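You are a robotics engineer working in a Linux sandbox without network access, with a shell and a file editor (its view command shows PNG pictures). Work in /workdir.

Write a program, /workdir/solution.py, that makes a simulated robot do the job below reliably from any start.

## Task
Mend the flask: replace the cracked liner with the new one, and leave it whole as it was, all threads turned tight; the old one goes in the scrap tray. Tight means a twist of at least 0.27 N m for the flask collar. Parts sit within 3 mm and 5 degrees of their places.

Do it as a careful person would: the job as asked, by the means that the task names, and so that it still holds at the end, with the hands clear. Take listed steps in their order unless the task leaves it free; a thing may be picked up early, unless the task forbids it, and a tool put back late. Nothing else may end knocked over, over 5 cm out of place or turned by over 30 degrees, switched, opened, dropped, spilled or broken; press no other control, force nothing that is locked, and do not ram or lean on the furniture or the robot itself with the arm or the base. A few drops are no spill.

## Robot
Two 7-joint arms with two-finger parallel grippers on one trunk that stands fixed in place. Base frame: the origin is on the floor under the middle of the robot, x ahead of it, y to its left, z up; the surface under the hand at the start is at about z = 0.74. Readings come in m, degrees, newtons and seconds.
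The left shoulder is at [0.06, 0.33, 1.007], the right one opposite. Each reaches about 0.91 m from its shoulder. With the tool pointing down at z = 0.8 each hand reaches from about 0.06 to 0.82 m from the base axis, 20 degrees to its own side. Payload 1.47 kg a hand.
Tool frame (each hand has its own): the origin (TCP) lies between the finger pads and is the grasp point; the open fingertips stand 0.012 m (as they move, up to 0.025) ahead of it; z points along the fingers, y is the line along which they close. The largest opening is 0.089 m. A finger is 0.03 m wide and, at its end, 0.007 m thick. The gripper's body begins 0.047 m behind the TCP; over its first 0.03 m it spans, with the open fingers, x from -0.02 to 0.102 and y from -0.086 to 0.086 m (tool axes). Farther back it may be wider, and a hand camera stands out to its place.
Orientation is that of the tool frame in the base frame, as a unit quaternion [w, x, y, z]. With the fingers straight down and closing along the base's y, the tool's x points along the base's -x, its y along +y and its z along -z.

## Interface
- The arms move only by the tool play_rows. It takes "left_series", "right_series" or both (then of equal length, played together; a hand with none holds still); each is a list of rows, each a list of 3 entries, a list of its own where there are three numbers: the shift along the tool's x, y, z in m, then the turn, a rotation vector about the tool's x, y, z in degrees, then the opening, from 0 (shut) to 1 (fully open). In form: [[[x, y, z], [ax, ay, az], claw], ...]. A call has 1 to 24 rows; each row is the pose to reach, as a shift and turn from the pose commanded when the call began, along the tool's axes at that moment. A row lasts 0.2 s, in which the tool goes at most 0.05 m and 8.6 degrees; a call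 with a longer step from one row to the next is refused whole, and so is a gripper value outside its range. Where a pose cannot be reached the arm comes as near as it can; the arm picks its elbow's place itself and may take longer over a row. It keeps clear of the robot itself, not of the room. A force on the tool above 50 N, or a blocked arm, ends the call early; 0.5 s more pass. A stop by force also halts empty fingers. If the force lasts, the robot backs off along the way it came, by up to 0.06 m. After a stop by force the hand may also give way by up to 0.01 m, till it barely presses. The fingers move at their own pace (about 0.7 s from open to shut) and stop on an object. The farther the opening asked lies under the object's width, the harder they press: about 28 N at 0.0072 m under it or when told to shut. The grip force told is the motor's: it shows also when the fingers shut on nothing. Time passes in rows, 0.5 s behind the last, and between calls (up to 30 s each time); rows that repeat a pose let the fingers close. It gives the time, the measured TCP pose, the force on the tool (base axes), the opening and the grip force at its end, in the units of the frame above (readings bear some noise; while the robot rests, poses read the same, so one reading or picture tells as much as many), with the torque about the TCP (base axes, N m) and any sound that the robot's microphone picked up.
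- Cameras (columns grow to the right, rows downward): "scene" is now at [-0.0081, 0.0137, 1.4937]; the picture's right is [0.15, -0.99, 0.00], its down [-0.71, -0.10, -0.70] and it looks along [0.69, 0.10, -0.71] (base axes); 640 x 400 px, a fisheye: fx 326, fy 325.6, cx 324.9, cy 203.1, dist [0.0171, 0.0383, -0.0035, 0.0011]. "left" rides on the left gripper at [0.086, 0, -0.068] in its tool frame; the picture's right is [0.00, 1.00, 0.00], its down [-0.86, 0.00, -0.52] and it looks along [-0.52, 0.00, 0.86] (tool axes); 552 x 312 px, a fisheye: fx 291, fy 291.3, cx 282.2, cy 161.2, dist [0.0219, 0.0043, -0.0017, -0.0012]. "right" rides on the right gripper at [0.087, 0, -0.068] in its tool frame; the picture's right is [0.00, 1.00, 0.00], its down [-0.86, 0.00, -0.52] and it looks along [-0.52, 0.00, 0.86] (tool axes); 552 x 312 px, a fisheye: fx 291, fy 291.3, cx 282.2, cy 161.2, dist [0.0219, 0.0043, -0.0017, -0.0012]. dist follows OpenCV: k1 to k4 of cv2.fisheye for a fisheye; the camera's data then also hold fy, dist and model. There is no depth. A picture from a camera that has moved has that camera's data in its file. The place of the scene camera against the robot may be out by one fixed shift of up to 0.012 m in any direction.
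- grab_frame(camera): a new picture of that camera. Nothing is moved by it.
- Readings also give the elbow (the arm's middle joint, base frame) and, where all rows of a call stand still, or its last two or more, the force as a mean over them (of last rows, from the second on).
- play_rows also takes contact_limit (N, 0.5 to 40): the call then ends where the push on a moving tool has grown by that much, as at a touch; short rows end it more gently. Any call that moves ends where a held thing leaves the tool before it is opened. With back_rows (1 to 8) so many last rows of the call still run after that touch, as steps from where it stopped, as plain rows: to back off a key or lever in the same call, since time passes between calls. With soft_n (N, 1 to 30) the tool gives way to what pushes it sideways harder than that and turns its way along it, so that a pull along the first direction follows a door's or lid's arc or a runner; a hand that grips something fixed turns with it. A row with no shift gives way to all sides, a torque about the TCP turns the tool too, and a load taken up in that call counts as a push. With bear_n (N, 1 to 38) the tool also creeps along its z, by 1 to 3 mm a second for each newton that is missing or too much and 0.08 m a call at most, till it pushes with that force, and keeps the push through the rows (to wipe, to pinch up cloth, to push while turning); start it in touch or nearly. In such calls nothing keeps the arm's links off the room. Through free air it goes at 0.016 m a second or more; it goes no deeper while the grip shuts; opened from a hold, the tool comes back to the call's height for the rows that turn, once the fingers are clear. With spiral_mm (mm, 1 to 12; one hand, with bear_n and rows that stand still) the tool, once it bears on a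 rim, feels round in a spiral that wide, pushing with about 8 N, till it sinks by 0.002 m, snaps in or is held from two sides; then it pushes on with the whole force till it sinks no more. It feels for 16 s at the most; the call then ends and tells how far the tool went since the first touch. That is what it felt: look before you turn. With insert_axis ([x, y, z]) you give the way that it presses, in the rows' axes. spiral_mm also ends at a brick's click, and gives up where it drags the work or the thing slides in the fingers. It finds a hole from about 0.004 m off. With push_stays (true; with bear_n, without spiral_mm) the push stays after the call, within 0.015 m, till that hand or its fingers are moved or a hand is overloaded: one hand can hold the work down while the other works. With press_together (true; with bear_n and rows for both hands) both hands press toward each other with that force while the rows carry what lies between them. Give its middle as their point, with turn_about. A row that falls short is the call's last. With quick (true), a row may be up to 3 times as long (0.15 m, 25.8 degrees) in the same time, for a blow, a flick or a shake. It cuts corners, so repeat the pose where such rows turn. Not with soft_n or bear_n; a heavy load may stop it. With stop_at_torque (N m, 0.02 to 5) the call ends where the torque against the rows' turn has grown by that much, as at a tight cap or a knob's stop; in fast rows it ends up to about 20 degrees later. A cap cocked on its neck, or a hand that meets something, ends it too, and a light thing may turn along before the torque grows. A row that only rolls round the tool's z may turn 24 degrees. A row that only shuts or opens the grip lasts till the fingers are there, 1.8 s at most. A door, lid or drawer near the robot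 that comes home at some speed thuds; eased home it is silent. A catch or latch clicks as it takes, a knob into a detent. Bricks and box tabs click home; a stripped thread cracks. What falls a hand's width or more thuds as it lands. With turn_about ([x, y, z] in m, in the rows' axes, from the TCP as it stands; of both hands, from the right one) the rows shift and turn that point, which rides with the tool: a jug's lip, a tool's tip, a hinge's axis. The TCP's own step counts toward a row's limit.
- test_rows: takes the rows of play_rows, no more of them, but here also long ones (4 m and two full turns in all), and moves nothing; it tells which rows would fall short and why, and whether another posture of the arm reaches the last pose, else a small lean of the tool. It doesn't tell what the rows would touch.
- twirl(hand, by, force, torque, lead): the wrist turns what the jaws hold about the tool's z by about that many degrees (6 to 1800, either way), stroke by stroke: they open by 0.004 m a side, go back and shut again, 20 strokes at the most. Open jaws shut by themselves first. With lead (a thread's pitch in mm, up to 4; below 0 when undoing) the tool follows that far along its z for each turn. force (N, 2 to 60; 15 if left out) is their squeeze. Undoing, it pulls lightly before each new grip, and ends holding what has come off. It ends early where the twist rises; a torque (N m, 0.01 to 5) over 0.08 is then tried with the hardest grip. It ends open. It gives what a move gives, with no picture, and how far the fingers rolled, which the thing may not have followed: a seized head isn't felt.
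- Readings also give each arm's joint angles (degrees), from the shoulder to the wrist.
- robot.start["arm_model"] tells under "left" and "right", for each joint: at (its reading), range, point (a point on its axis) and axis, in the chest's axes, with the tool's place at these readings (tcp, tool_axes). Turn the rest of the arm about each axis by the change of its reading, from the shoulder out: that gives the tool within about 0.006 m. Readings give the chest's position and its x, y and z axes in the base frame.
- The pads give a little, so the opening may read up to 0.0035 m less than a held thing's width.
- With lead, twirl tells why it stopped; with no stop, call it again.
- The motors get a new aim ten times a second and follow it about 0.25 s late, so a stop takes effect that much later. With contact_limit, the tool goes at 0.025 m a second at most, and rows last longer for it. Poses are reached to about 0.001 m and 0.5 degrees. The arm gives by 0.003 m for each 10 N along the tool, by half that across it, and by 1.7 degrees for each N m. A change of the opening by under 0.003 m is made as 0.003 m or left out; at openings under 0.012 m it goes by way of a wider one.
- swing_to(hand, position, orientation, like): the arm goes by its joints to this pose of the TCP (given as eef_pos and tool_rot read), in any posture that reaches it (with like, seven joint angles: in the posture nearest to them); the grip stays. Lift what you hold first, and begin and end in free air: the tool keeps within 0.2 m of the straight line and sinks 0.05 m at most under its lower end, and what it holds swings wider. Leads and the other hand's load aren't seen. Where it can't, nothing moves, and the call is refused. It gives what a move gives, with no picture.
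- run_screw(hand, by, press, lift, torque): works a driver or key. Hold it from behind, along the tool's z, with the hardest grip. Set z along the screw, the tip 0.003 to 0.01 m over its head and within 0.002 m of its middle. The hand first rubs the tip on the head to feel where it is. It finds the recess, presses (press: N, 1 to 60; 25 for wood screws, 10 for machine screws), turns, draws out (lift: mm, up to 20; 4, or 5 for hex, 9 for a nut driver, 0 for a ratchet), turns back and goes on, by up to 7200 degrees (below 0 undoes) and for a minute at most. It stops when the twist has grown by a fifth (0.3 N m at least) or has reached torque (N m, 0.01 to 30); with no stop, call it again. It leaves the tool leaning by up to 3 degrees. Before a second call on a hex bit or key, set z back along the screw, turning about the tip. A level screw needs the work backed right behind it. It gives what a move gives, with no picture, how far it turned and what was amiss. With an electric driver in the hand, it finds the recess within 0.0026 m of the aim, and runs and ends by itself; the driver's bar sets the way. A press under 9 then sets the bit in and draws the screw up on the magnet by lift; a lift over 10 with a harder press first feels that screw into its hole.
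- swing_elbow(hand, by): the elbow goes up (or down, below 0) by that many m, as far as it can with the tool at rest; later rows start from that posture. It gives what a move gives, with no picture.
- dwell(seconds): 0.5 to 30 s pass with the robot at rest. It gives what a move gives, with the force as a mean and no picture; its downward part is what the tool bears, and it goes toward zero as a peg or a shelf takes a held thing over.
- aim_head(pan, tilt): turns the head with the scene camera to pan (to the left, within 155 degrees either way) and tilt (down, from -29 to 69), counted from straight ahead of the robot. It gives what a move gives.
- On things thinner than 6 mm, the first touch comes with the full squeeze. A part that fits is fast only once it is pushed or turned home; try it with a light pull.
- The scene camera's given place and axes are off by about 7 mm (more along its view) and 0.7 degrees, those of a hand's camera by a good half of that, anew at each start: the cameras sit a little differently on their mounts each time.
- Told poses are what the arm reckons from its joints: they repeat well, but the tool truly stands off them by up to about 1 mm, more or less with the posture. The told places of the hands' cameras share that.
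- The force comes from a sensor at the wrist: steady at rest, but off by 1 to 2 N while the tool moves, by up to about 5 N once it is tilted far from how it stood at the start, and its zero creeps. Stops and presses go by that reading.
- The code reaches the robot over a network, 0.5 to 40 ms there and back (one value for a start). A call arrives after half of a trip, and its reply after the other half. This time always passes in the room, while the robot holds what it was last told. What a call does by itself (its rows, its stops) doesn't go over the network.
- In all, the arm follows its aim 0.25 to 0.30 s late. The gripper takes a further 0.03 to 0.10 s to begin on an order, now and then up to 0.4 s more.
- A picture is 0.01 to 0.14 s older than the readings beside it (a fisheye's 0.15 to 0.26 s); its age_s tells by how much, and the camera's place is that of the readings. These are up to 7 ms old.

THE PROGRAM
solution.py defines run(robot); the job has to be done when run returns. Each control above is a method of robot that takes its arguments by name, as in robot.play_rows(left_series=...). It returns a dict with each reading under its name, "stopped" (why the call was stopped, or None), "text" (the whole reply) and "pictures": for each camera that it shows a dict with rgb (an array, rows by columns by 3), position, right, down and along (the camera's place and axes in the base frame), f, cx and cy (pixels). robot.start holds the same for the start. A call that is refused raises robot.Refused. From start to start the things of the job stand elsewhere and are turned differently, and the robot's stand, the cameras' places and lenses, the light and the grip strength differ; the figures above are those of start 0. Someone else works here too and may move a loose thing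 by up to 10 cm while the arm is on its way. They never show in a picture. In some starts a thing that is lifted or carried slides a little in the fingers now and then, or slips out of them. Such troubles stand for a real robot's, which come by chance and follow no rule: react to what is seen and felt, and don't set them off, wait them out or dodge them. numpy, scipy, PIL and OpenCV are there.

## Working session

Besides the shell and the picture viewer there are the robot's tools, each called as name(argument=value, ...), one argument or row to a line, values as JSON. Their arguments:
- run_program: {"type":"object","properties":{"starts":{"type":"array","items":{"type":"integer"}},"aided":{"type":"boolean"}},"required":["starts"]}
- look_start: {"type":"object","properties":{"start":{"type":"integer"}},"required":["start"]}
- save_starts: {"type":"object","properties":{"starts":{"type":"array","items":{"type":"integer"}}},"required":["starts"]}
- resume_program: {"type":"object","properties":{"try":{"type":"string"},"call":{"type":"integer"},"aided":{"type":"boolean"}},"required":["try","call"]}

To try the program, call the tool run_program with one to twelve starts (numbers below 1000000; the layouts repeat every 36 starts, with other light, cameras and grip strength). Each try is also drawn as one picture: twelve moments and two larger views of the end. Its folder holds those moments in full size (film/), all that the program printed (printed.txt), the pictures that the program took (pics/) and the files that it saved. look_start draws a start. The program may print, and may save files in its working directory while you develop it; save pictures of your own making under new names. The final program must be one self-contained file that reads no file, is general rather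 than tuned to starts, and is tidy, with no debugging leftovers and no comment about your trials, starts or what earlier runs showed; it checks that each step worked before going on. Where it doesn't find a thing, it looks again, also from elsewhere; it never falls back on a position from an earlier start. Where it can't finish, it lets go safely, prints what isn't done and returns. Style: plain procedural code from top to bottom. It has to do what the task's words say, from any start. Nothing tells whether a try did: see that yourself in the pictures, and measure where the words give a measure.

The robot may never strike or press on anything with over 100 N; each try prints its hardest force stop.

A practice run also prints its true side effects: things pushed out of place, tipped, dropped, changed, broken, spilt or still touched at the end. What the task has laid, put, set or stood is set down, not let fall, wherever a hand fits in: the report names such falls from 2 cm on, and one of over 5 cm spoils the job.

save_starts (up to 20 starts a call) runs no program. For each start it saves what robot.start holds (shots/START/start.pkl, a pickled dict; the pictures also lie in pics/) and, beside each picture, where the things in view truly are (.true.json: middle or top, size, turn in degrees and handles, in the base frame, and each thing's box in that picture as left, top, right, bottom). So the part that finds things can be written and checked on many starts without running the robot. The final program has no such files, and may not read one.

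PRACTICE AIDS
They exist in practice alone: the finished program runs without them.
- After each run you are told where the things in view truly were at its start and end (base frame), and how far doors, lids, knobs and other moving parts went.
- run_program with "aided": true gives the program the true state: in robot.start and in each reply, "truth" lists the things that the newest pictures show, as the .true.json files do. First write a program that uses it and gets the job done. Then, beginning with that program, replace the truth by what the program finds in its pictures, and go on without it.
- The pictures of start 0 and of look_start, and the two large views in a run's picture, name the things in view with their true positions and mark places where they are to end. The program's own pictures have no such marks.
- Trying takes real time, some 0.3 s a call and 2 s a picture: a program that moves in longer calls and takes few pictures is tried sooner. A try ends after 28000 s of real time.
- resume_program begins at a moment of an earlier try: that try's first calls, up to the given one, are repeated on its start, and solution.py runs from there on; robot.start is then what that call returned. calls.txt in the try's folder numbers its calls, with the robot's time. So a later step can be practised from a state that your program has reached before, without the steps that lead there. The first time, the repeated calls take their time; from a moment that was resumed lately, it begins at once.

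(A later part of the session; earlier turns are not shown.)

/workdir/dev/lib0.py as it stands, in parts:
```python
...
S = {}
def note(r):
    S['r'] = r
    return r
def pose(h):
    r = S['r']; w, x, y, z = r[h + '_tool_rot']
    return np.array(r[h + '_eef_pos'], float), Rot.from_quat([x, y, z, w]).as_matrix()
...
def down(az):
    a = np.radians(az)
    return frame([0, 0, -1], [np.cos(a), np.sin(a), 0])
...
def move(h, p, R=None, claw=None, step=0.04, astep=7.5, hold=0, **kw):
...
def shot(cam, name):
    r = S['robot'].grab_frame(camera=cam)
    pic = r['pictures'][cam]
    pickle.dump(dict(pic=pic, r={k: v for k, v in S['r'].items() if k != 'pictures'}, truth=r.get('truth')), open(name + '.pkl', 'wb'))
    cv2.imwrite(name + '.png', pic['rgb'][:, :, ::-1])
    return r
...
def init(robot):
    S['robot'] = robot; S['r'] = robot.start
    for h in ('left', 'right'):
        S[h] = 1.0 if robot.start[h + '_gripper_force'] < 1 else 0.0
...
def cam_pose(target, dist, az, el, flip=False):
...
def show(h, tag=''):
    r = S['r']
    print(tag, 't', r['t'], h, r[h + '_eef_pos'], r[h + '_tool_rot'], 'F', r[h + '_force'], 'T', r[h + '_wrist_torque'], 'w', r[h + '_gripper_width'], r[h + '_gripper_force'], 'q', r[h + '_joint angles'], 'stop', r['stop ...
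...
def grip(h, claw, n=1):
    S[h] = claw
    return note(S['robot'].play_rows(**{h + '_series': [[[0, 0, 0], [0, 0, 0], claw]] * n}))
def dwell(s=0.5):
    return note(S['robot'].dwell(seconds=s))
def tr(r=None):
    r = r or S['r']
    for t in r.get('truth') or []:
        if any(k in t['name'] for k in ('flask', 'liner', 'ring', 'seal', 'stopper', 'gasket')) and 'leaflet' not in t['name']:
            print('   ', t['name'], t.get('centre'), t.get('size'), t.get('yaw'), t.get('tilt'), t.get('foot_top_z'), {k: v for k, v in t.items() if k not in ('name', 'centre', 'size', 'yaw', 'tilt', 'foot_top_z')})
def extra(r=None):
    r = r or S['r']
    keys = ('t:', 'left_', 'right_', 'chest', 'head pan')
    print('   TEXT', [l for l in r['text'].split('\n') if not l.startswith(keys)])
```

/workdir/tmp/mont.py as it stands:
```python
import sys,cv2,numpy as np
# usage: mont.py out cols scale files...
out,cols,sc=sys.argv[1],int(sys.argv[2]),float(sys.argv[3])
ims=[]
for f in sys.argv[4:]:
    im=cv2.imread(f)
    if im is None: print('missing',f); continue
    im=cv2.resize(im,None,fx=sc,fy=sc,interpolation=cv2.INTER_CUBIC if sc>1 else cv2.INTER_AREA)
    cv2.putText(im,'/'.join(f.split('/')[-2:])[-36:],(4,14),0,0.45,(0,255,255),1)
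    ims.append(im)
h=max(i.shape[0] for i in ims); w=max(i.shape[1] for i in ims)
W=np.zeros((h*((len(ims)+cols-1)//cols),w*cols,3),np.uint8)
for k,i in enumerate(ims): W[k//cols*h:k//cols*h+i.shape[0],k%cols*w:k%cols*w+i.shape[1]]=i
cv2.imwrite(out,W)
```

run_program(
  starts=[0],
  aided=true,
)

```text
start 0: the program ran to its end; ended at 28 s after 20 calls; force stops 0; side effects: wj shell is still touched; picture: runs/007_start0/film.png
truly, at the start (base frame, m): flask shell middle [0.606, 0.082, 0.808], turned -101.0 degrees; new liner middle [0.713, 0.392, 0.838], turned 49.0 degrees; flask cup middle [0.602, 0.06, 0.939], turned -101.0 degrees; flask collar middle [0.602, 0.06, 0.898], turned -101.0 degrees; scrap tray top [0.67, -0.165, 0.744], turned -97.0 degrees; soap bar middle [0.44, -0.31, 0.751], turned -97.0 degrees
truly, at the end (base frame, m): flask shell middle [0.464, 0.101, 0.809], turned -102.0 degrees; new liner middle [0.713, 0.392, 0.838], turned 49.0 degrees; flask cup middle [0.459, 0.079, 0.94], turned -102.0 degrees; flask collar middle [0.459, 0.079, 0.899], turned -102.0 degrees; scrap tray top [0.67, -0.165, 0.744], turned -97.0 degrees; flask board middle [0.626, 0.314, 0.754], turned -75.0 degrees; scrap tray middle [0.67, -0.165, 0.755], turned -97.0 degrees; soap bar middle [0.44, -0.31, 0.751], turned -97.0 degrees
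commanded pose now lies on the row's line, as far along as the tool got
 t 23.7 right [0.4597, 0.0807, 0.8197] [-0.241, 0.664, 0.242, 0.665] F [-1.0, -0.8, -3.4] T [-0.01, 0.05, 0.04] w 0.0794 27.8 q [153.2, -76.6, -120.6, 137.1, 156.0, 73.3, 121.9] stop stopped in row 1 (right hand): the force on the tool changed by as much as was asked; the commanded pose now lies on the row's line, as far along as the tool got
   TEXT ["right joints allow a turn about the tool's z of: [80.0, -320.0]", "stopped in row 1 (right hand): the force on the tool changed by as much as was asked; the commanded pose now lies on the row's line, as far along as the tool got"]
 t 24.7 right [0.4597, 0.0799, 0.8198] [-0.241, 0.664, 0.241, 0.665] F [-0.8, -1.1, -3.7] T [-0.06, 0.05, 0.07] w 0.0794 27.4 q [153.0, -76.5, -120.6, 137.2, 155.8, 73.3, 122.0] stop None
[0.34, -0.422, 1.049]
    flask shell [0.464, 0.101, 0.809] [0.13, 0.086, 0.136] -102.0 0 [0.74, 0.877] {}
    new liner [0.713, 0.392, 0.838] [0.066, 0.066, 0.178] 49.0 0 [0.749, 0.927] {}
    flask cup [0.459, 0.079, 0.94] [0.057, 0.056, 0.046] -102.0 0 [0.916, 0.963] {}
    flask collar [0.459, 0.079, 0.899] [0.083, 0.082, 0.072] -102.0 0 [0.862, 0.935] {}
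    flask board [0.626, 0.314, 0.754] [0.2, 0.26, 0.029] -75.0 0 [0.74, 0.769] {}
 t 26.8 left [0.323, 0.1478, 1.0052] [0.189, 0.412, 0.887, -0.087] F [0.1, 0.2, 0.9] T [0.02, 0.05, -0.01] w 0.0889 0.0 q [76.6, -64.8, -36.5, 156.4, -38.8, 61.0, -165.3] stop None
    flask shell [0.464, 0.101, 0.809] [0.13, 0.086, 0.136] -102.0 0 [0.74, 0.877] {}
    new liner [0.713, 0.392, 0.838] [0.066, 0.066, 0.178] 49.0 0 [0.749, 0.927] {}
    flask cup [0.459, 0.079, 0.94] [0.057, 0.056, 0.046] -102.0 0 [0.916, 0.963] {}
    flask collar [0.459, 0.079, 0.899] [0.083, 0.082, 0.072] -102.0 0 [0.863, 0.935] {}
    flask board [0.626, 0.314, 0.754] [0.2, 0.26, 0.029] -75.0 0 [0.74, 0.769] {}
 t 28.2 left [0.4613, 0.0802, 1.0203] [-0.004, 0.423, 0.906, -0.001] F [0.6, 0.1, 0.1] T [-0.03, 0.08, -0.02] w 0.0889 0.1 q [132.2, -39.4, -78.5, 106.3, -38.3, 84.8, -168.8] stop None
    flask shell [0.464, 0.101, 0.809] [0.13, 0.086, 0.136] -102.0 0 [0.74, 0.877] {}
    new liner [0.713, 0.392, 0.838] [0.066, 0.066, 0.178] 49.0 0 [0.749, 0.927] {}
    flask cup [0.459, 0.079, 0.94] [0.057, 0.056, 0.046] -102.0 0 [0.916, 0.963] {}
    flask collar [0.459, 0.079, 0.899] [0.083, 0.082, 0.072] -102.0 0 [0.863, 0.935] {}
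    flask board [0.626, 0.314, 0.754] [0.2, 0.26, 0.029] -75.0 0 [0.74, 0.769] {}
```

```bash
cd /workdir/runs/007_start0; head -22 printed.txt | cut -c1-260; python3 ../../tmp/mont.py ../../tmp/m.png 2 1.5 r1.png r2.png s1.png s2.png l1.png l2.png
```

```text
 t 8.6 right [0.5025, -0.0233, 0.9498] [-0.241, 0.665, 0.241, 0.665] F [-0.7, -0.8, 0.4] T [-0.01, 0.02, 0.05] w 0.0889 0.1 q [133.8, -15.1, -104.4, 149.4, 167.8, 61.1, 171.3] stop None
[0.1579, -0.359, 1.287]
 t 9.9 right [0.5248, -0.0042, 0.8196] [-0.243, 0.662, 0.241, 0.667] F [-1.1, -0.9, 0.4] T [-0.03, 0.03, 0.02] w 0.0889 0.1 q [148.0, -59.0, -127.3, 136.9, 150.5, 67.4, 142.6] stop None
 t 14.5 right [0.6028, 0.06, 0.8199] [-0.24, 0.667, 0.243, 0.663] F [-0.8, -0.8, 0.5] T [-0.02, 0.02, 0.04] w 0.0889 0.1 q [155.4, -71.6, -122.0, 115.1, 153.8, 54.0, 136.2] stop None
   TEXT ["right joints allow a turn about the tool's z of: [80.0, -330.0]"]
 t 15.9 right [0.6019, 0.0604, 0.8196] [-0.24, 0.666, 0.244, 0.663] F [-0.9, -0.6, 0.5] T [-0.02, 0.03, 0.1] w 0.0794 27.8 q [155.5, -71.6, -122.0, 115.2, 153.8, 54.0, 136.1] stop None
 t 17.0 right [0.6019, 0.0604, 0.8196] [-0.239, 0.666, 0.243, 0.663] F [-0.8, -0.8, 0.5] T [-0.02, 0.02, 0.12] w 0.0794 27.6 q [155.5, -71.6, -122.0, 115.2, 153.8, 54.0, 136.1] stop None
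 t 18.8 right [0.6026, 0.0591, 0.8401] [-0.244, 0.666, 0.243, 0.662] F [-0.4, -1.1, -3.7] T [-0.05, 0.04, 0.11] w 0.0794 27.6 q [153.6, -70.0, -119.7, 116.3, 155.0, 52.1, 136.0] stop None
 t 22.0 right [0.4605, 0.0803, 0.8394] [-0.241, 0.665, 0.241, 0.665] F [-0.9, -0.6, -3.8] T [-0.04, 0.04, 0.0] w 0.0794 27.8 q [151.8, -74.2, -118.0, 138.7, 158.6, 72.5, 121.8] stop None
STOP stopped in row 1 (right hand): the force on the tool changed by as much as was asked; the commanded pose now lies on the row's line, as far along as the tool got
 t 23.7 right [0.4597, 0.0807, 0.8197] [-0.241, 0.664, 0.242, 0.665] F [-1.0, -0.8, -3.4] T [-0.01, 0.05, 0.04] w 0.0794 27.8 q [153.2, -76.6, -120.6, 137.1, 156.0, 73.3, 121.9] stop stopped in row 1 (right hand): the force on the tool changed by as much as wa
   TEXT ["right joints allow a turn about the tool's z of: [80.0, -320.0]", "stopped in row 1 (right hand): the force on the tool changed by as much as was asked; the commanded pose now lies on the row's line, as far along as the tool got"]
 t 24.7 right [0.4597, 0.0799, 0.8198] [-0.241, 0.664, 0.241, 0.665] F [-0.8, -1.1, -3.7] T [-0.06, 0.05, 0.07] w 0.0794 27.4 q [153.0, -76.5, -120.6, 137.2, 155.8, 73.3, 122.0] stop None
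[0.34, -0.422, 1.049]
    flask shell [0.464, 0.101, 0.809] [0.13, 0.086, 0.136] -102.0 0 [0.74, 0.877] {}
    new liner [0.713, 0.392, 0.838] [0.066, 0.066, 0.178] 49.0 0 [0.749, 0.927] {}
    flask cup [0.459, 0.079, 0.94] [0.057, 0.056, 0.046] -102.0 0 [0.916, 0.963] {}
    flask collar [0.459, 0.079, 0.899] [0.083, 0.082, 0.072] -102.0 0 [0.862, 0.935] {}
    flask board [0.626, 0.314, 0.754] [0.2, 0.26, 0.029] -75.0 0 [0.74, 0.769] {}
 t 26.8 left [0.323, 0.1478, 1.0052] [0.189, 0.412, 0.887, -0.087] F [0.1, 0.2, 0.9] T [0.02, 0.05, -0.01] w 0.0889 0.0 q [76.6, -64.8, -36.5, 156.4, -38.8, 61.0, -165.3] stop None
    flask shell [0.464, 0.101, 0.809] [0.13, 0.086, 0.136] -102.0 0 [0.74, 0.877] {}
    new liner [0.713, 0.392, 0.838] [0.066, 0.066, 0.178] 49.0 0 [0.749, 0.927] {}
```

View /workdir/tmp/m.png

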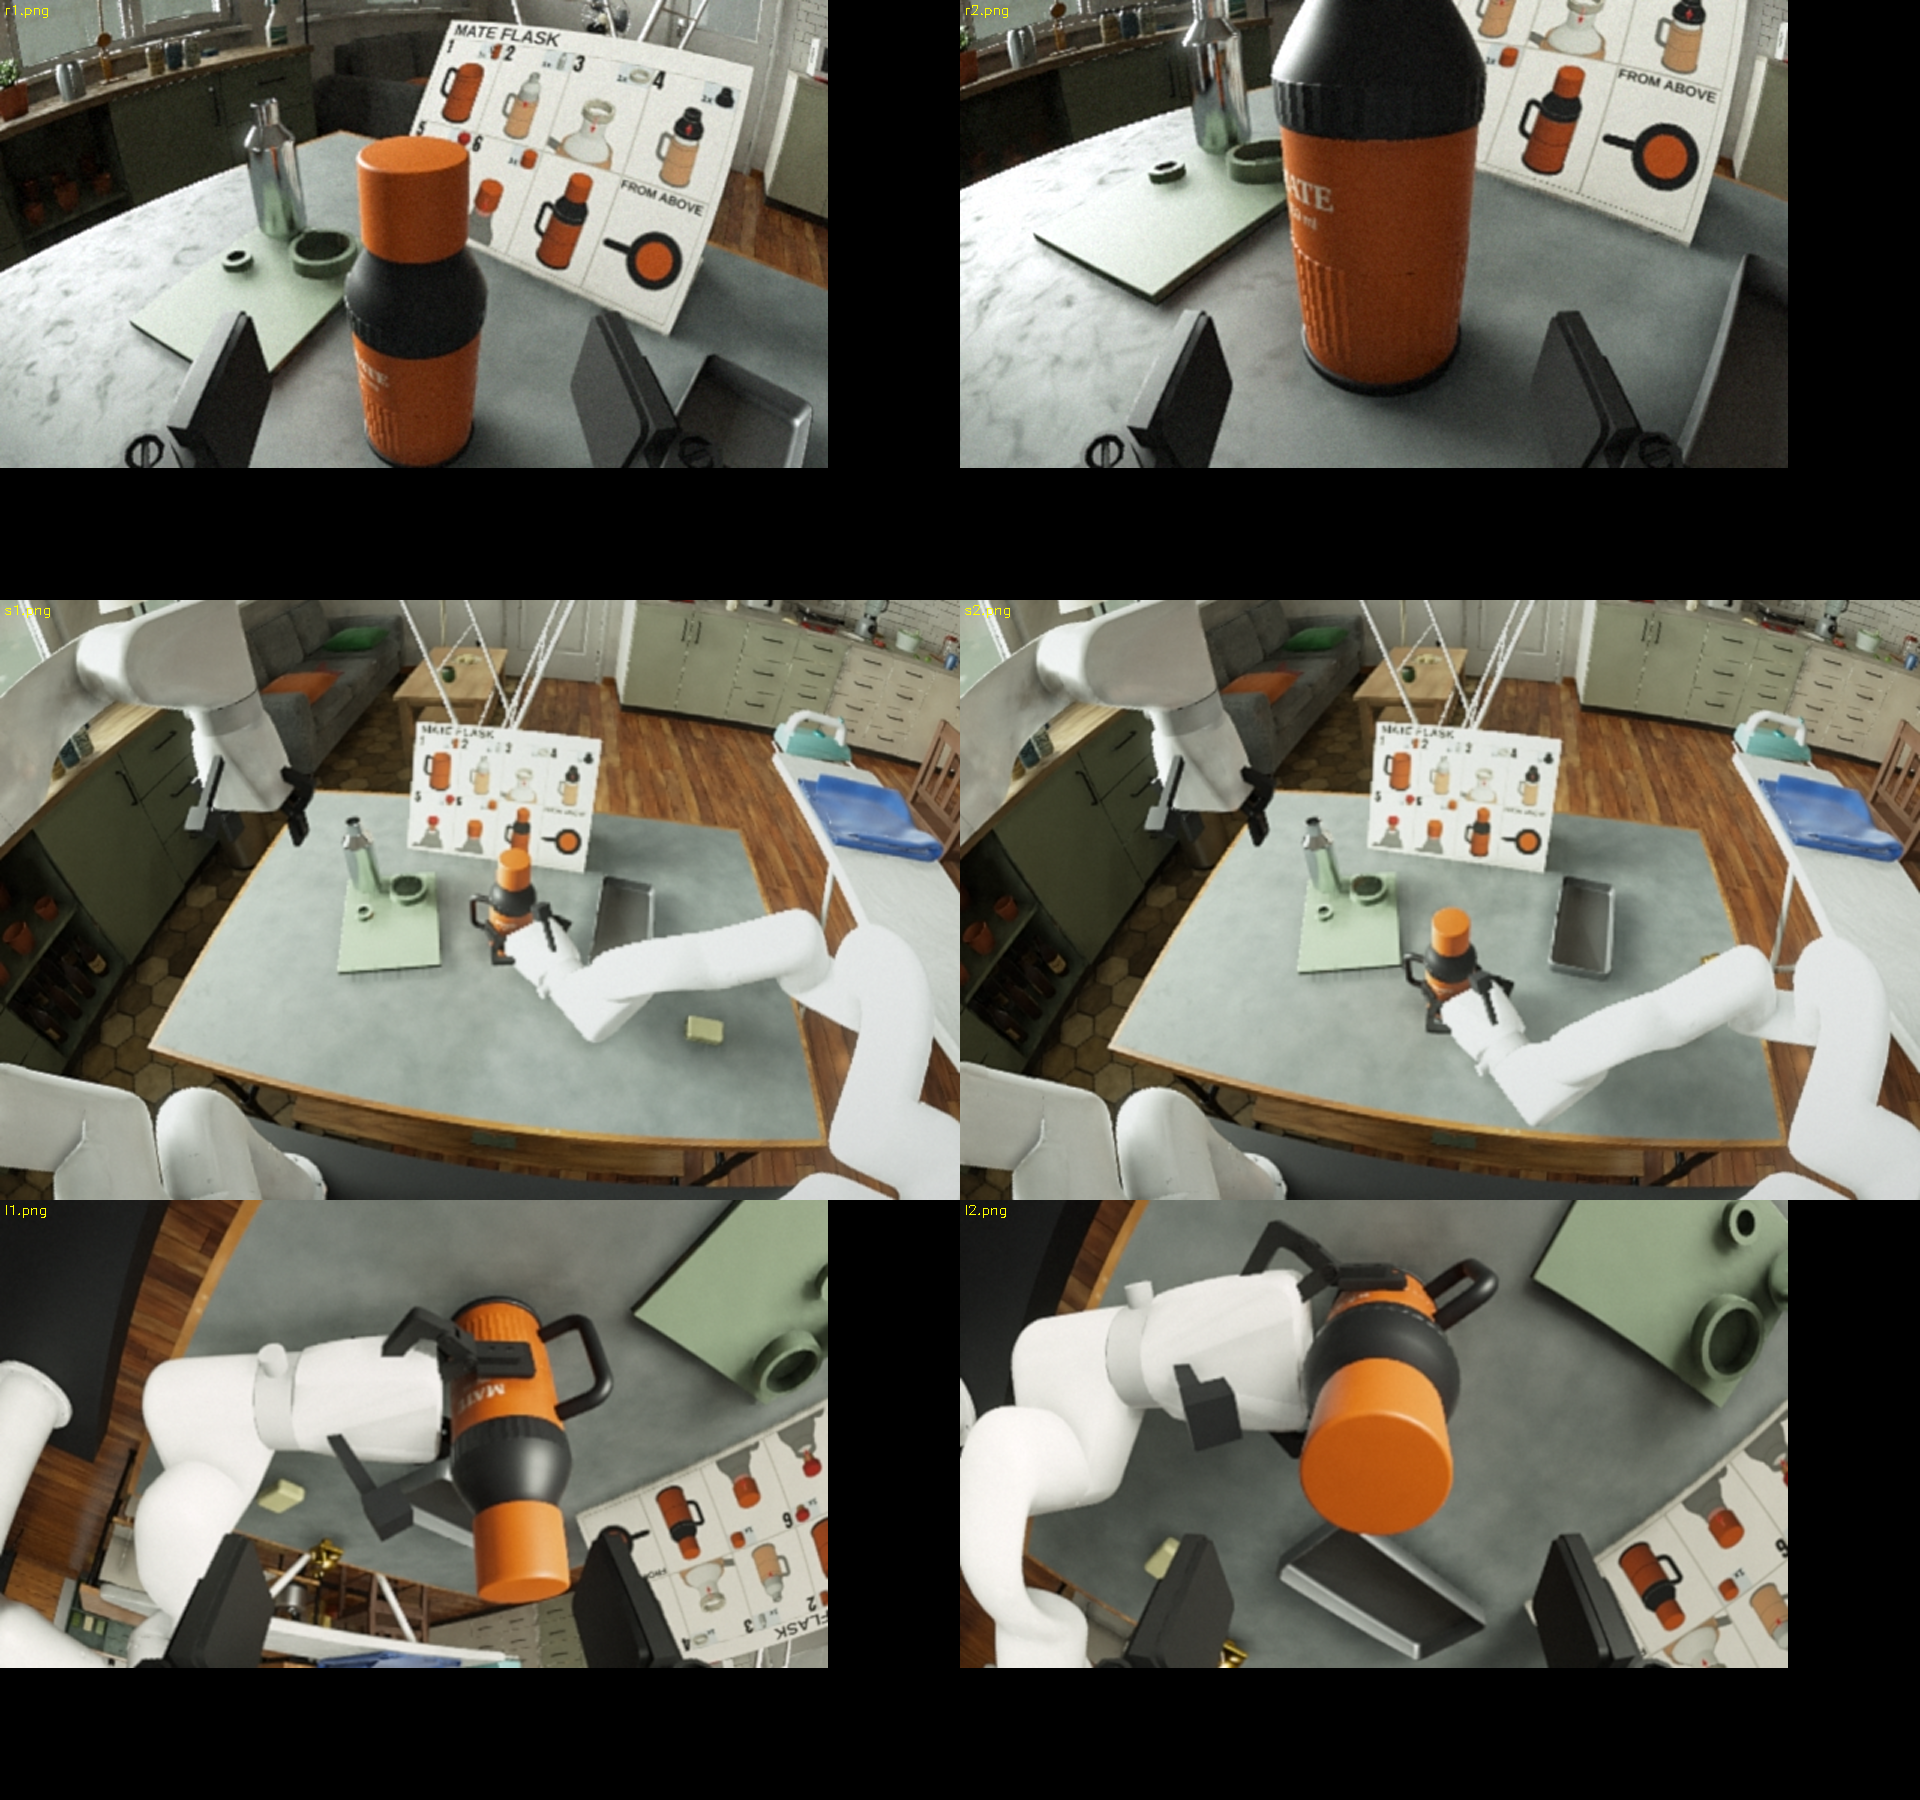

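View /workdir/runs/007_start0/film.png

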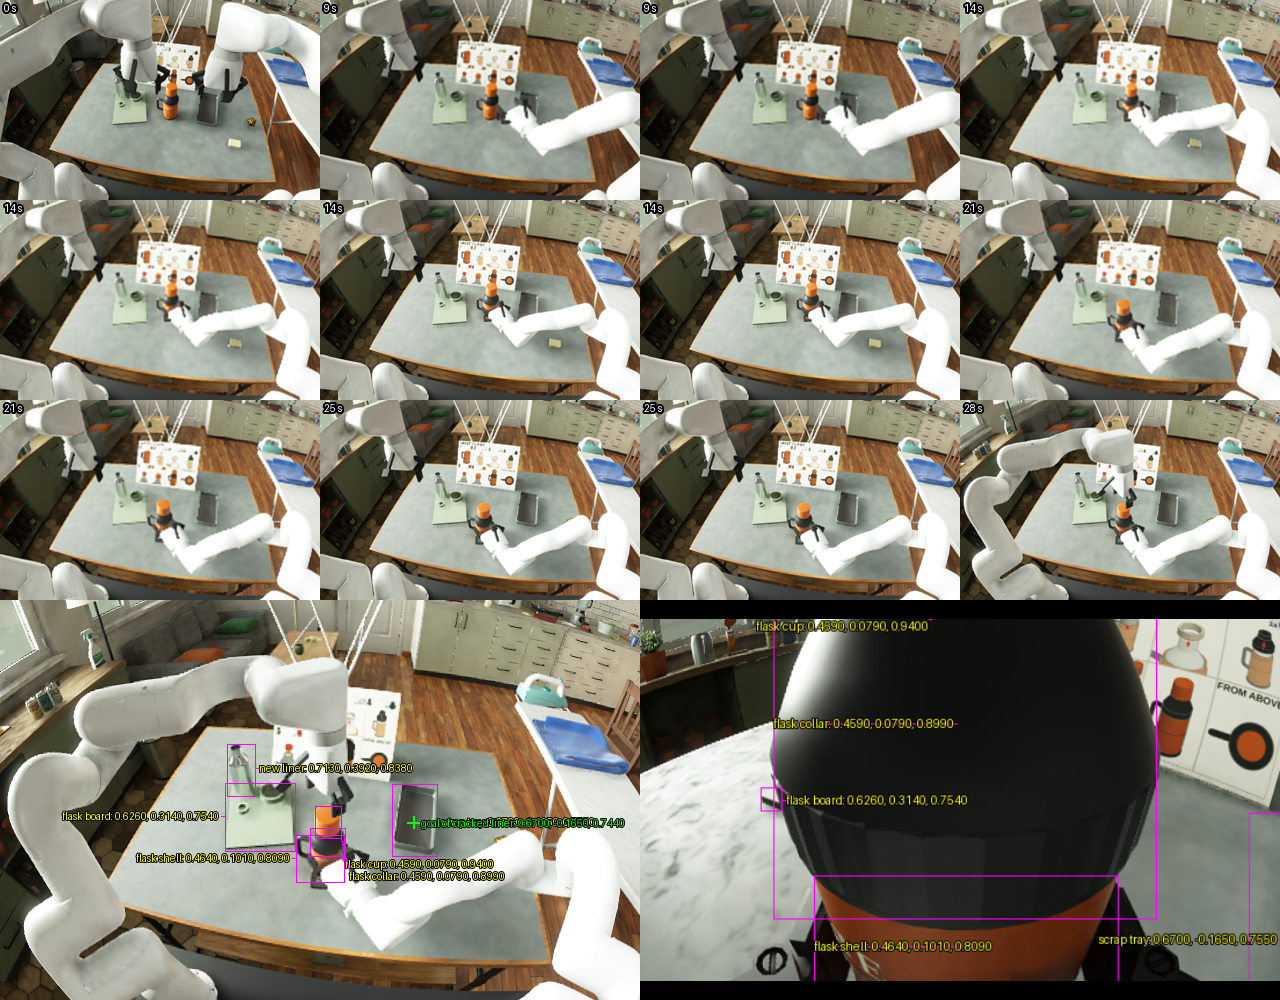

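```bash
cd /workdir; cat > dev/e4.py <<'E'
def run(robot):
    init(robot)
    Z = np.array([0, 0, 1.0]); W = np.array([0.459, 0.079, 0])
    p, R = pose('right'); move('right', p - Z * 0.001); dwell(); show('right')
    move('left', W + Z * 1.0, down(180)); show('left')
    move('left', W + Z * 0.948); show('left')
    grip('left', 0.0); dwell(); show('left'); show('right')
    for k in range(6):
        move('left', W + Z * (0.948 + 0.001 * (k + 1)), hold=2); show('left'); extra(); show('right')
    move('left', W + Z * 1.0, contact_limit=20); show('left'); extra()
    dwell(); show('left')
    tr(shot('left', 'l1'))
    move('left', [0.55, 0.25, 1.0]); tr(shot('scene', 's1'))
    move('left', [0.545, 0.25, 0.80]); tr(shot('left', 'l2'))
    move('left', [0.545, 0.25, 0.77], contact_limit=3); show('left'); extra()
    grip('left', 1.0)
    move('left', [0.545, 0.25, 0.86]); tr(shot('left', 'l3'))
    move('left', [0.545, 0.25, 1.02]);
    move('left', W + Z * 1.0); tr(shot('left', 'l4'))
    p, Rl = cam_pose(W + Z * 0.93, 0.18, 130, 30)
    move('left', p, Rl); show('left')
    tr(shot('left', 'l5'))
    move('left', W + Z * 1.0, down(180))
E
cat dev/lib0.py dev/e4.py > solution.py; cat runs/007_start0/calls.txt | tail -3
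```

```text
18 26.8 s grab_frame
19 28.2 s play_rows
20 28.2 s grab_frame
```

resume_program(
  try="007_start0",
  call=20,
  aided=true,
)

```text
start 0: the program ran to its end; ended at 60 s after 29 calls; force stops 0; side effects: wj shell is still touched; picture: runs/008_start0/film.png
truly, at the start (base frame, m): flask shell middle [0.606, 0.082, 0.808], turned -101.0 degrees; new liner middle [0.713, 0.392, 0.838], turned 49.0 degrees; flask cup middle [0.602, 0.06, 0.939], turned -101.0 degrees; flask collar middle [0.602, 0.06, 0.898], turned -101.0 degrees; scrap tray top [0.67, -0.165, 0.744], turned -97.0 degrees; soap bar middle [0.44, -0.31, 0.751], turned -97.0 degrees
truly, at the end (base frame, m): flask shell middle [0.464, 0.101, 0.808], turned -102.0 degrees; new liner middle [0.713, 0.392, 0.838], turned 49.0 degrees; stopper middle [0.459, 0.079, 0.933], turned -102.0 degrees; flask cup middle [0.546, 0.25, 0.772], turned -102.0 degrees; flask collar middle [0.46, 0.08, 0.899], turned -102.0 degrees; scrap tray top [0.67, -0.165, 0.744], turned -97.0 degrees; flask board middle [0.626, 0.314, 0.754], turned -75.0 degrees; scrap tray middle [0.67, -0.165, 0.755], turned -97.0 degrees; soap bar middle [0.44, -0.31, 0.751], turned -97.0 degrees
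ask board [0.626, 0.314, 0.754] [0.2, 0.26, 0.029] -75.0 0 [0.74, 0.769] {}
STOP stopped in row 1 (left hand): the force on the tool changed by as much as was asked; the commanded pose now lies on the row's line, as far along as the tool got
 t 50.7 left [0.5452, 0.2498, 0.7809] [0.001, 0.002, 1.0, 0.001] F [-0.2, 0.3, 0.5] T [0.01, -0.02, 0.0] w 0.0553 27.9 q [127.1, -47.9, -112.1, 119.3, -57.1, 55.2, -132.9] stop stopped in row 1 (left hand): the force on the tool changed by as much as was asked; the commanded pose now lies on the row's line, as far along as the tool got
   TEXT ["left joints allow a turn about the tool's z of: [50.0, -340.0]", "stopped in row 1 (left hand): the force on the tool changed by as much as was asked; the commanded pose now lies on the row's line, as far along as the tool got"]
    flask shell [0.464, 0.101, 0.808] [0.13, 0.086, 0.136] -102.0 0 [0.74, 0.876] {}
    new liner [0.713, 0.392, 0.838] [0.066, 0.066, 0.178] 49.0 0 [0.749, 0.927] {}
    stopper [0.459, 0.08, 0.933] [0.04, 0.04, 0.038] -102.0 0 [0.914, 0.952] {}
    flask cup [0.546, 0.25, 0.772] [0.057, 0.056, 0.046] -102.0 0 [0.749, 0.795] {}
    flask collar [0.46, 0.08, 0.898] [0.083, 0.082, 0.072] -102.0 0 [0.862, 0.935] {}
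    flask board [0.626, 0.314, 0.754] [0.2, 0.26, 0.029] -75.0 0 [0.74, 0.769] {}
    flask shell [0.464, 0.101, 0.808] [0.13, 0.086, 0.136] -102.0 0 [0.74, 0.877] {}
    new liner [0.713, 0.392, 0.838] [0.066, 0.066, 0.178] 49.0 0 [0.749, 0.927] {}
    stopper [0.459, 0.08, 0.933] [0.04, 0.04, 0.038] -102.0 0 [0.914, 0.952] {}
    flask cup [0.546, 0.25, 0.772] [0.057, 0.056, 0.046] -102.0 0 [0.749, 0.795] {}
    flask collar [0.46, 0.08, 0.899] [0.083, 0.082, 0.072] -102.0 0 [0.862, 0.935] {}
    flask board [0.626, 0.314, 0.754] [0.2, 0.26, 0.029] -75.0 0 [0.74, 0.769] {}
 t 57.7 left [0.4277, 0.1152, 1.002] [0.229, 0.408, 0.877, -0.107] F [0.1, -0.6, -0.1] T [0.1, 0.01, 0.03] w 0.0889 0.0 q [97.3, -60.7, -59.1, 143.2, -58.5, 54.9, -160.3] stop None
    flask shell [0.464, 0.102, 0.808] [0.13, 0.086, 0.136] -102.0 0 [0.74, 0.877] {}
    new liner [0.713, 0.392, 0.838] [0.066, 0.066, 0.178] 49.0 0 [0.749, 0.927] {}
    stopper [0.459, 0.08, 0.933] [0.04, 0.04, 0.038] -102.0 0 [0.914, 0.953] {}
    flask cup [0.546, 0.25, 0.772] [0.057, 0.056, 0.046] -102.0 0 [0.749, 0.795] {}
    flask collar [0.46, 0.08, 0.899] [0.083, 0.082, 0.072] -102.0 0 [0.862, 0.935] {}
    flask board [0.626, 0.314, 0.754] [0.2, 0.26, 0.029] -75.0 0 [0.74, 0.769] {}
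```

```bash
cd /workdir/runs/008_start0; grep -v '^    [fns]' printed.txt | cut -c1-150 | head -40; python3 ../../tmp/mont.py ../../tmp/m.png 2 1.4 l1.png l2.png l4.png l5.png
```

```text
 t 29.9 right [0.4599, 0.0803, 0.8197] [-0.241, 0.664, 0.242, 0.665] F [-0.7, -1.2, -0.3] T [-0.13, 0.11, 0.06] w 0.0794 27.6 q [153.0, -76.5, -120.6,
 t 31.8 left [0.4596, 0.0792, 0.9996] [0.001, 0.003, 1.0, 0.003] F [0.3, 0.1, 0.2] T [0.0, 0.04, 0.01] w 0.0889 0.0 q [127.7, -27.4, -82.6, 110.9, -28
 t 32.8 left [0.4587, 0.0781, 0.9483] [0.001, 0.004, 1.0, 0.003] F [0.1, 0.1, 0.2] T [-0.01, 0.02, -0.01] w 0.0889 0.1 q [131.1, -28.4, -88.5, 116.7, 
 t 35.4 left [0.4587, 0.0785, 0.9485] [0.001, 0.001, 1.0, -0.001] F [0.4, 0.2, 0.6] T [0.06, 0.06, -0.01] w 0.0553 27.8 q [130.3, -28.5, -88.0, 117.0,
 t 35.4 right [0.4599, 0.0802, 0.8196] [-0.241, 0.665, 0.241, 0.665] F [-0.6, -1.2, 0.1] T [-0.1, 0.09, 0.09] w 0.0794 28.3 q [153.0, -76.5, -120.6, 1
 t 36.5 left [0.4584, 0.0785, 0.9493] [0.001, 0.001, 1.0, -0.002] F [0.4, 0.4, 0.3] T [-0.04, 0.06, -0.01] w 0.0553 27.2 q [130.2, -28.5, -87.8, 117.0
   TEXT ["left joints allow a turn about the tool's z of: [70.0, -320.0]"]
 t 36.5 right [0.4599, 0.0802, 0.8196] [-0.241, 0.665, 0.241, 0.665] F [-0.8, -1.0, 0.2] T [-0.1, 0.1, 0.06] w 0.0794 27.6 q [153.0, -76.5, -120.6, 13
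 t 37.7 left [0.4595, 0.0797, 0.9494] [0.001, 0.001, 1.0, -0.002] F [0.0, 0.2, 0.0] T [-0.01, 0.0, -0.01] w 0.0553 28.2 q [130.0, -28.6, -87.8, 116.9,
   TEXT ["left joints allow a turn about the tool's z of: [70.0, -320.0]"]
 t 37.7 right [0.4599, 0.0802, 0.8196] [-0.241, 0.665, 0.241, 0.665] F [-0.7, -1.1, 0.1] T [-0.1, 0.1, 0.08] w 0.0794 27.7 q [153.0, -76.5, -120.5, 13
 t 38.8 left [0.4586, 0.0785, 0.951] [0.001, 0.001, 1.0, -0.001] F [-0.1, 0.0, -0.5] T [0.01, -0.02, -0.01] w 0.0553 28.1 q [130.0, -28.5, -87.5, 116.
   TEXT ["left joints allow a turn about the tool's z of: [70.0, -320.0]"]
 t 38.8 right [0.4599, 0.0802, 0.8196] [-0.241, 0.665, 0.241, 0.665] F [-0.7, -1.1, 0.0] T [-0.09, 0.09, 0.08] w 0.0794 27.0 q [153.0, -76.5, -120.5, 
 t 39.9 left [0.4593, 0.0789, 0.9522] [0.001, 0.001, 1.0, -0.001] F [-0.5, 0.3, -0.1] T [0.05, 0.02, -0.01] w 0.0553 27.6 q [130.1, -28.5, -87.7, 116.
   TEXT ["left joints allow a turn about the tool's z of: [70.0, -320.0]"]
 t 39.9 right [0.46, 0.0801, 0.8196] [-0.24, 0.665, 0.24, 0.665] F [-0.5, -1.5, 0.1] T [-0.07, 0.12, 0.06] w 0.0794 27.7 q [153.0, -76.6, -120.5, 137.
 t 41.0 left [0.4593, 0.0788, 0.9528] [0.001, 0.001, 1.0, -0.001] F [-0.6, 0.2, -0.3] T [0.04, 0.01, -0.02] w 0.0553 27.7 q [130.0, -28.5, -87.5, 116.
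   TEXT ["left joints allow a turn about the tool's z of: [70.0, -320.0]"]
 t 41.0 right [0.46, 0.0801, 0.8196] [-0.241, 0.665, 0.241, 0.665] F [-0.5, -1.4, 0.0] T [-0.07, 0.11, 0.07] w 0.0794 27.8 q [153.0, -76.5, -120.5, 13
 t 42.2 left [0.4582, 0.0798, 0.9539] [0.002, 0.001, 1.0, -0.002] F [0.1, -0.1, -0.3] T [0.02, -0.01, -0.01] w 0.0553 28.0 q [129.3, -28.4, -86.9, 116
   TEXT ["left joints allow a turn about the tool's z of: [70.0, -320.0]"]
 t 42.2 right [0.4598, 0.0802, 0.8196] [-0.241, 0.665, 0.242, 0.665] F [-0.9, -1.1, 0.0] T [-0.1, 0.06, 0.07] w 0.0794 27.5 q [153.0, -76.5, -120.6, 1
 t 44.5 left [0.4594, 0.0792, 1.0003] [0.001, 0.001, 1.0, -0.001] F [0.4, 0.2, -0.5] T [-0.02, 0.05, -0.01] w 0.0553 28.1 q [127.1, -27.5, -82.1, 111.
   TEXT ["left joints allow a turn about the tool's z of: [70.0, -320.0]"]
 t 45.5 left [0.4594, 0.0791, 1.0002] [0.001, 0.001, 1.0, -0.001] F [0.3, 0.0, -0.3] T [0.02, 0.03, 0.0] w 0.0553 27.6 q [127.2, -27.5, -82.1, 111.1, 
STOP stopped in row 1 (left hand): the force on the tool changed by as much as was asked; the commanded pose now lies on the row's line, as far along 
 t 50.7 left [0.5452, 0.2498, 0.7809] [0.001, 0.002, 1.0, 0.001] F [-0.2, 0.3, 0.5] T [0.01, -0.02, 0.0] w 0.0553 27.9 q [127.1, -47.9, -112.1, 119.3,
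   TEXT ["left joints allow a turn about the tool's z of: [50.0, -340.0]", "stopped in row 1 (left hand): the force on the tool changed by as much as 
 t 57.7 left [0.4277, 0.1152, 1.002] [0.229, 0.408, 0.877, -0.107] F [0.1, -0.6, -0.1] T [0.1, 0.01, 0.03] w 0.0889 0.0 q [97.3, -60.7, -59.1, 143.2, 
```

View /workdir/tmp/m.png

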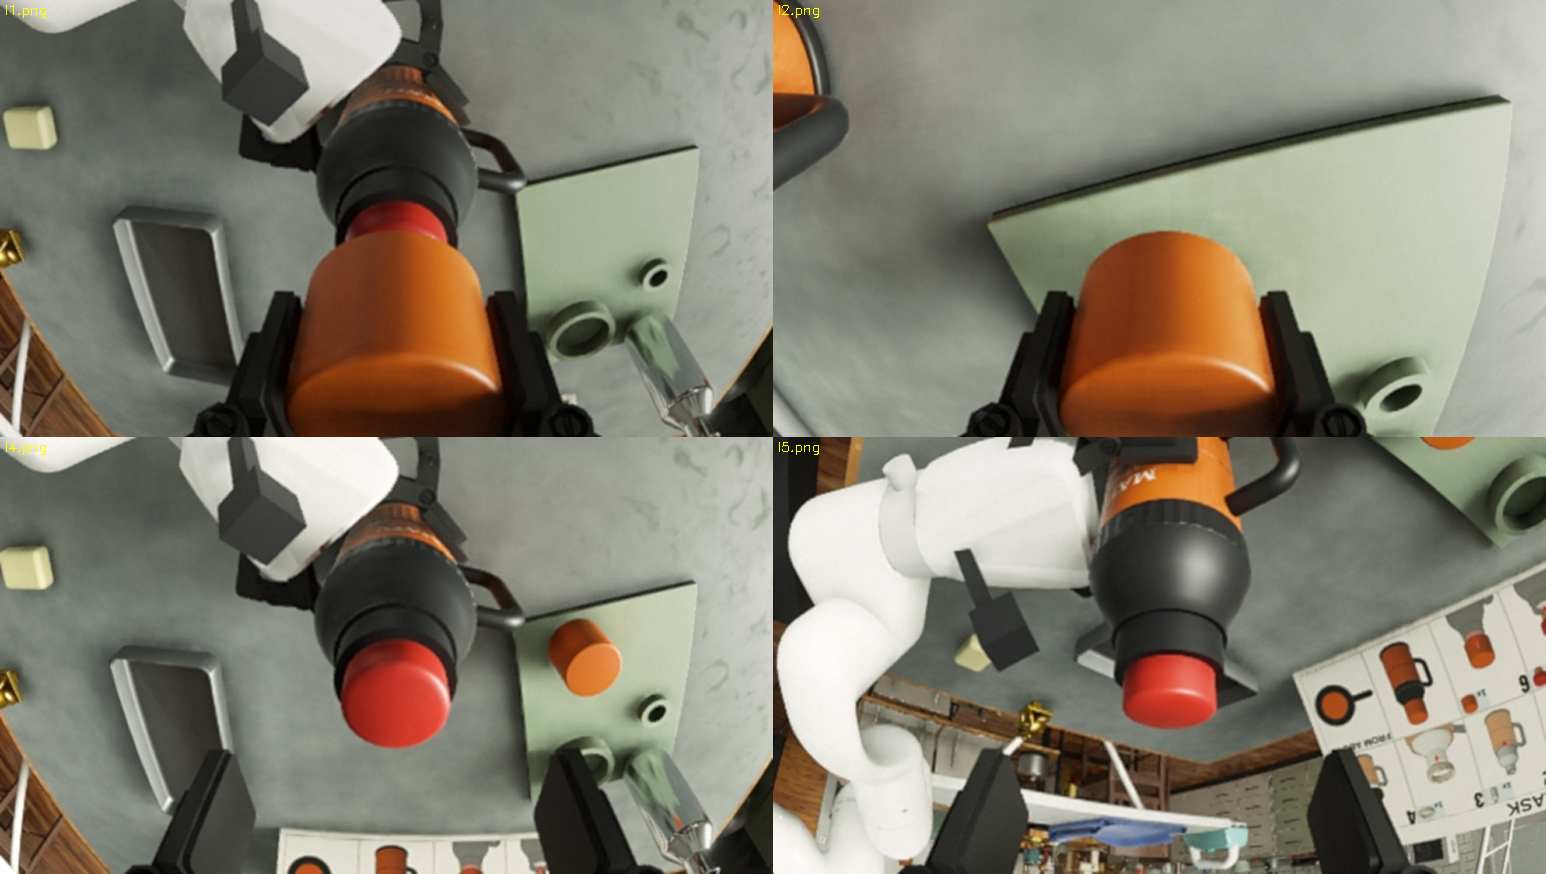

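```bash
cd /workdir; cat >> dev/lib0.py <<'E'
def fshow(tag=''):
    r = S['r']
    print(tag, 't', r['t'], 'L', r['left_eef_pos'], 'F', r['left_force'], 'T', r['left_wrist_torque'], 'w', r['left_gripper_width'], r['left_gripper_force'], 'q7', r['left_joint angles'][6], '| R F', r['right_force'], 'T', r['right_wrist_torque'])
    x = [l for l in r['text'].split('\n') if not l.startswith(('t:', 'left', 'right', 'chest', 'head pan'))]
    if x: print('      ', x)
def only(r, *names):
    for t in r.get('truth') or []:
        if any(k in t['name'] for k in names):
            print('   ', t['name'], t.get('centre'), t.get('size'), t.get('yaw'), t.get('tilt'), t.get('foot_top_z'))
E
cat > dev/e5.py <<'E'
def run(robot):
    init(robot)
    Z = np.array([0, 0, 1.0]); W = np.array([0.4595, 0.0797, 0])
    move('left', W + Z * 0.960, down(180), claw=0.7); fshow()
    grip('left', 0.0); dwell(); fshow()
    for k in range(8):
        move('left', W + Z * (0.960 + 0.0015 * (k + 1)), hold=2); fshow()
    move('left', W + Z * 1.0, contact_limit=25); fshow()
    dwell(); fshow()
    only(shot('left', 'l1'), 'stop', 'liner', 'ring')
    move('left', [0.54, 0.32, 1.0]);
    move('left', [0.54, 0.32, 0.81]); shot('left', 'l2')
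    move('left', [0.54, 0.32, 0.785], contact_limit=3); fshow()
    grip('left', 0.7)
    move('left', [0.54, 0.32, 0.86], claw=1.0); only(shot('left', 'l3'), 'stop')
    move('left', [0.54, 0.32, 1.02]);
    move('left', W + Z * 1.0); only(shot('left', 'l4'), '')
    move('left', W + Z * 0.941, claw=0.75); fshow()
    grip('left', 0.0); dwell(); fshow()
    for k in range(4):
        note(robot.play_rows(left_series=[[[0, 0, 0], [0, 0, -1.5], 0]] * 3)); fshow('turn')
    only(shot('left', 'l5'), 'collar', 'shell')
    r = note(robot.twirl(hand='left', by=-900, force=25, lead=-3)); fshow('twirl'); print(r['text'])
    only(shot('left', 'l6'), 'collar', 'shell')
E
cat dev/lib0.py dev/e5.py > solution.py; tail -1 runs/008_start0/calls.txt
```

```text
49 60.1 s play_rows
```

resume_program(
  try="008_start0",
  call=49,
  aided=true,
)

```text
start 0: the program ran to its end; ended at 163 s after 34 calls; force stops 0; side effects: wj shell is still touched; picture: runs/009_start0/film.png
truly, at the start (base frame, m): flask shell middle [0.606, 0.082, 0.808], turned -101.0 degrees; new liner middle [0.713, 0.392, 0.838], turned 49.0 degrees; flask cup middle [0.602, 0.06, 0.939], turned -101.0 degrees; flask collar middle [0.602, 0.06, 0.898], turned -101.0 degrees; scrap tray top [0.67, -0.165, 0.744], turned -97.0 degrees; soap bar middle [0.44, -0.31, 0.751], turned -97.0 degrees
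truly, at the end (base frame, m): flask shell middle [0.464, 0.102, 0.812], turned -102.0 degrees; new liner middle [0.713, 0.392, 0.838], turned 49.0 degrees; stopper middle [0.54, 0.32, 0.768], turned -100.0 degrees; flask cup middle [0.545, 0.248, 0.772], turned -101.0 degrees; flask collar middle [0.46, 0.08, 0.91], turned 83.0 degrees; cracked liner middle [0.46, 0.08, 0.841], turned -102.0 degrees; scrap tray top [0.67, -0.165, 0.744], turned -97.0 degrees; flask board middle [0.626, 0.314, 0.754], turned -75.0 degrees; scrap tray middle [0.67, -0.165, 0.755], turned -97.0 degrees; soap bar middle [0.44, -0.31, 0.751], turned -97.0 degrees
754] [0.2, 0.26, 0.029] -75.0 0 [0.74, 0.769]
    scrap tray [0.67, -0.165, 0.755] [0.12, 0.25, 0.03] -97.0 0 [0.74, 0.77]
    soap bar [0.44, -0.31, 0.751] [0.07, 0.044, 0.022] -97.0 0 [0.74, 0.762]
 t 87.7 L [0.4593, 0.0787, 0.9413] F [0.4, -0.3, -0.1] T [0.06, 0.07, 0.0] w 0.0665 0.0 q7 -125.8 | R F [-0.8, -0.8, -3.4] T [-0.03, 0.03, 0.03]
 t 90.4 L [0.4588, 0.0789, 0.9417] F [1.3, 0.7, 0.1] T [0.02, -0.07, 0.01] w 0.0479 27.5 q7 -125.7 | R F [-2.2, -1.8, -3.2] T [0.07, -0.01, 0.02]
turn t 91.5 L [0.4588, 0.079, 0.9417] F [0.6, 0.5, -0.2] T [0.03, -0.03, -0.3] w 0.0476 27.7 q7 -124.9 | R F [-1.7, -1.6, -3.3] T [0.07, -0.03, 0.34]
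turn t 92.6 L [0.459, 0.0785, 0.9418] F [0.2, 1.4, 0.3] T [0.13, -0.01, -0.36] w 0.0476 26.7 q7 -124.0 | R F [-1.7, -2.5, -3.0] T [0.18, 0.07, 0.39]
turn t 93.8 L [0.4592, 0.0786, 0.9417] F [-0.1, 1.7, 1.0] T [0.12, 0.0, -0.48] w 0.0476 27.0 q7 -122.9 | R F [-1.1, -3.1, -2.3] T [0.09, 0.11, 0.49]
turn t 94.9 L [0.4592, 0.0786, 0.9417] F [-0.4, 1.8, 0.5] T [0.11, -0.08, -0.42] w 0.0476 26.9 q7 -121.4 | R F [-1.4, -2.8, -2.9] T [0.1, 0.27, 0.41]
    flask shell [0.464, 0.101, 0.808] [0.13, 0.086, 0.136] -101.0 0 [0.74, 0.877]
    flask collar [0.46, 0.079, 0.899] [0.083, 0.082, 0.072] -98.0 0 [0.862, 0.935]
twirl t 163.3 L [0.4593, 0.0797, 0.9513] F [0.1, 0.0, -0.3] T [0.0, 0.01, -0.02] w 0.0707 0.1 q7 56.9 | R F [-1.3, -1.2, -3.4] T [-0.04, 0.04, 0.03]
       ['fingers rolled: -900.0', 'strokes: 6']
t: 163.3
left_eef_pos: [0.4593, 0.0797, 0.9513]
left_tool_rot: [0.003, 0.998, 0.056, -0.002]
left_force: [0.1, 0.0, -0.3]
left_mean force: [0.14, -0.11, -0.19]
left_wrist_torque: [0.0, 0.01, -0.02]
left_gripper_width: 0.0707
left_gripper_force: 0.1
left_joint angles: [129.4, -22.3, -89.7, 117.2, -24.3, 64.9, 56.9]
left_elbow: [0.1708, 0.3822, 1.2782]
right_eef_pos: [0.4601, 0.0805, 0.8235]
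right_tool_rot: [-0.241, 0.665, 0.241, 0.665]
right_force: [-1.3, -1.2, -3.4]
right_mean force: [-1.34, -1.14, -3.47]
right_wrist_torque: [-0.04, 0.04, 0.03]
right_gripper_width: 0.0794
right_gripper_force: 27.2
right_joint angles: [152.4, -77.0, -119.9, 137.3, 156.1, 72.8, 121.3]
right_elbow: [0.339, -0.4251, 1.048]
chest position: [0.0001, -0.0002, 1.0071]
chest axes: [[1.0, 0.0, -0.0001], [0.0, 1.0, 0.0], [0.0001, 0.0, 1.0]]
head pan, tilt: [8.3, 45.6]
fingers rolled: -900.0
strokes: 6
    flask shell [0.464, 0.102, 0.812] [0.13, 0.086, 0.136] -102.0 0 [0.744, 0.88]
    flask collar [0.46, 0.08, 0.91] [0.083, 0.082, 0.072] 83.0 0 [0.874, 0.946]
```

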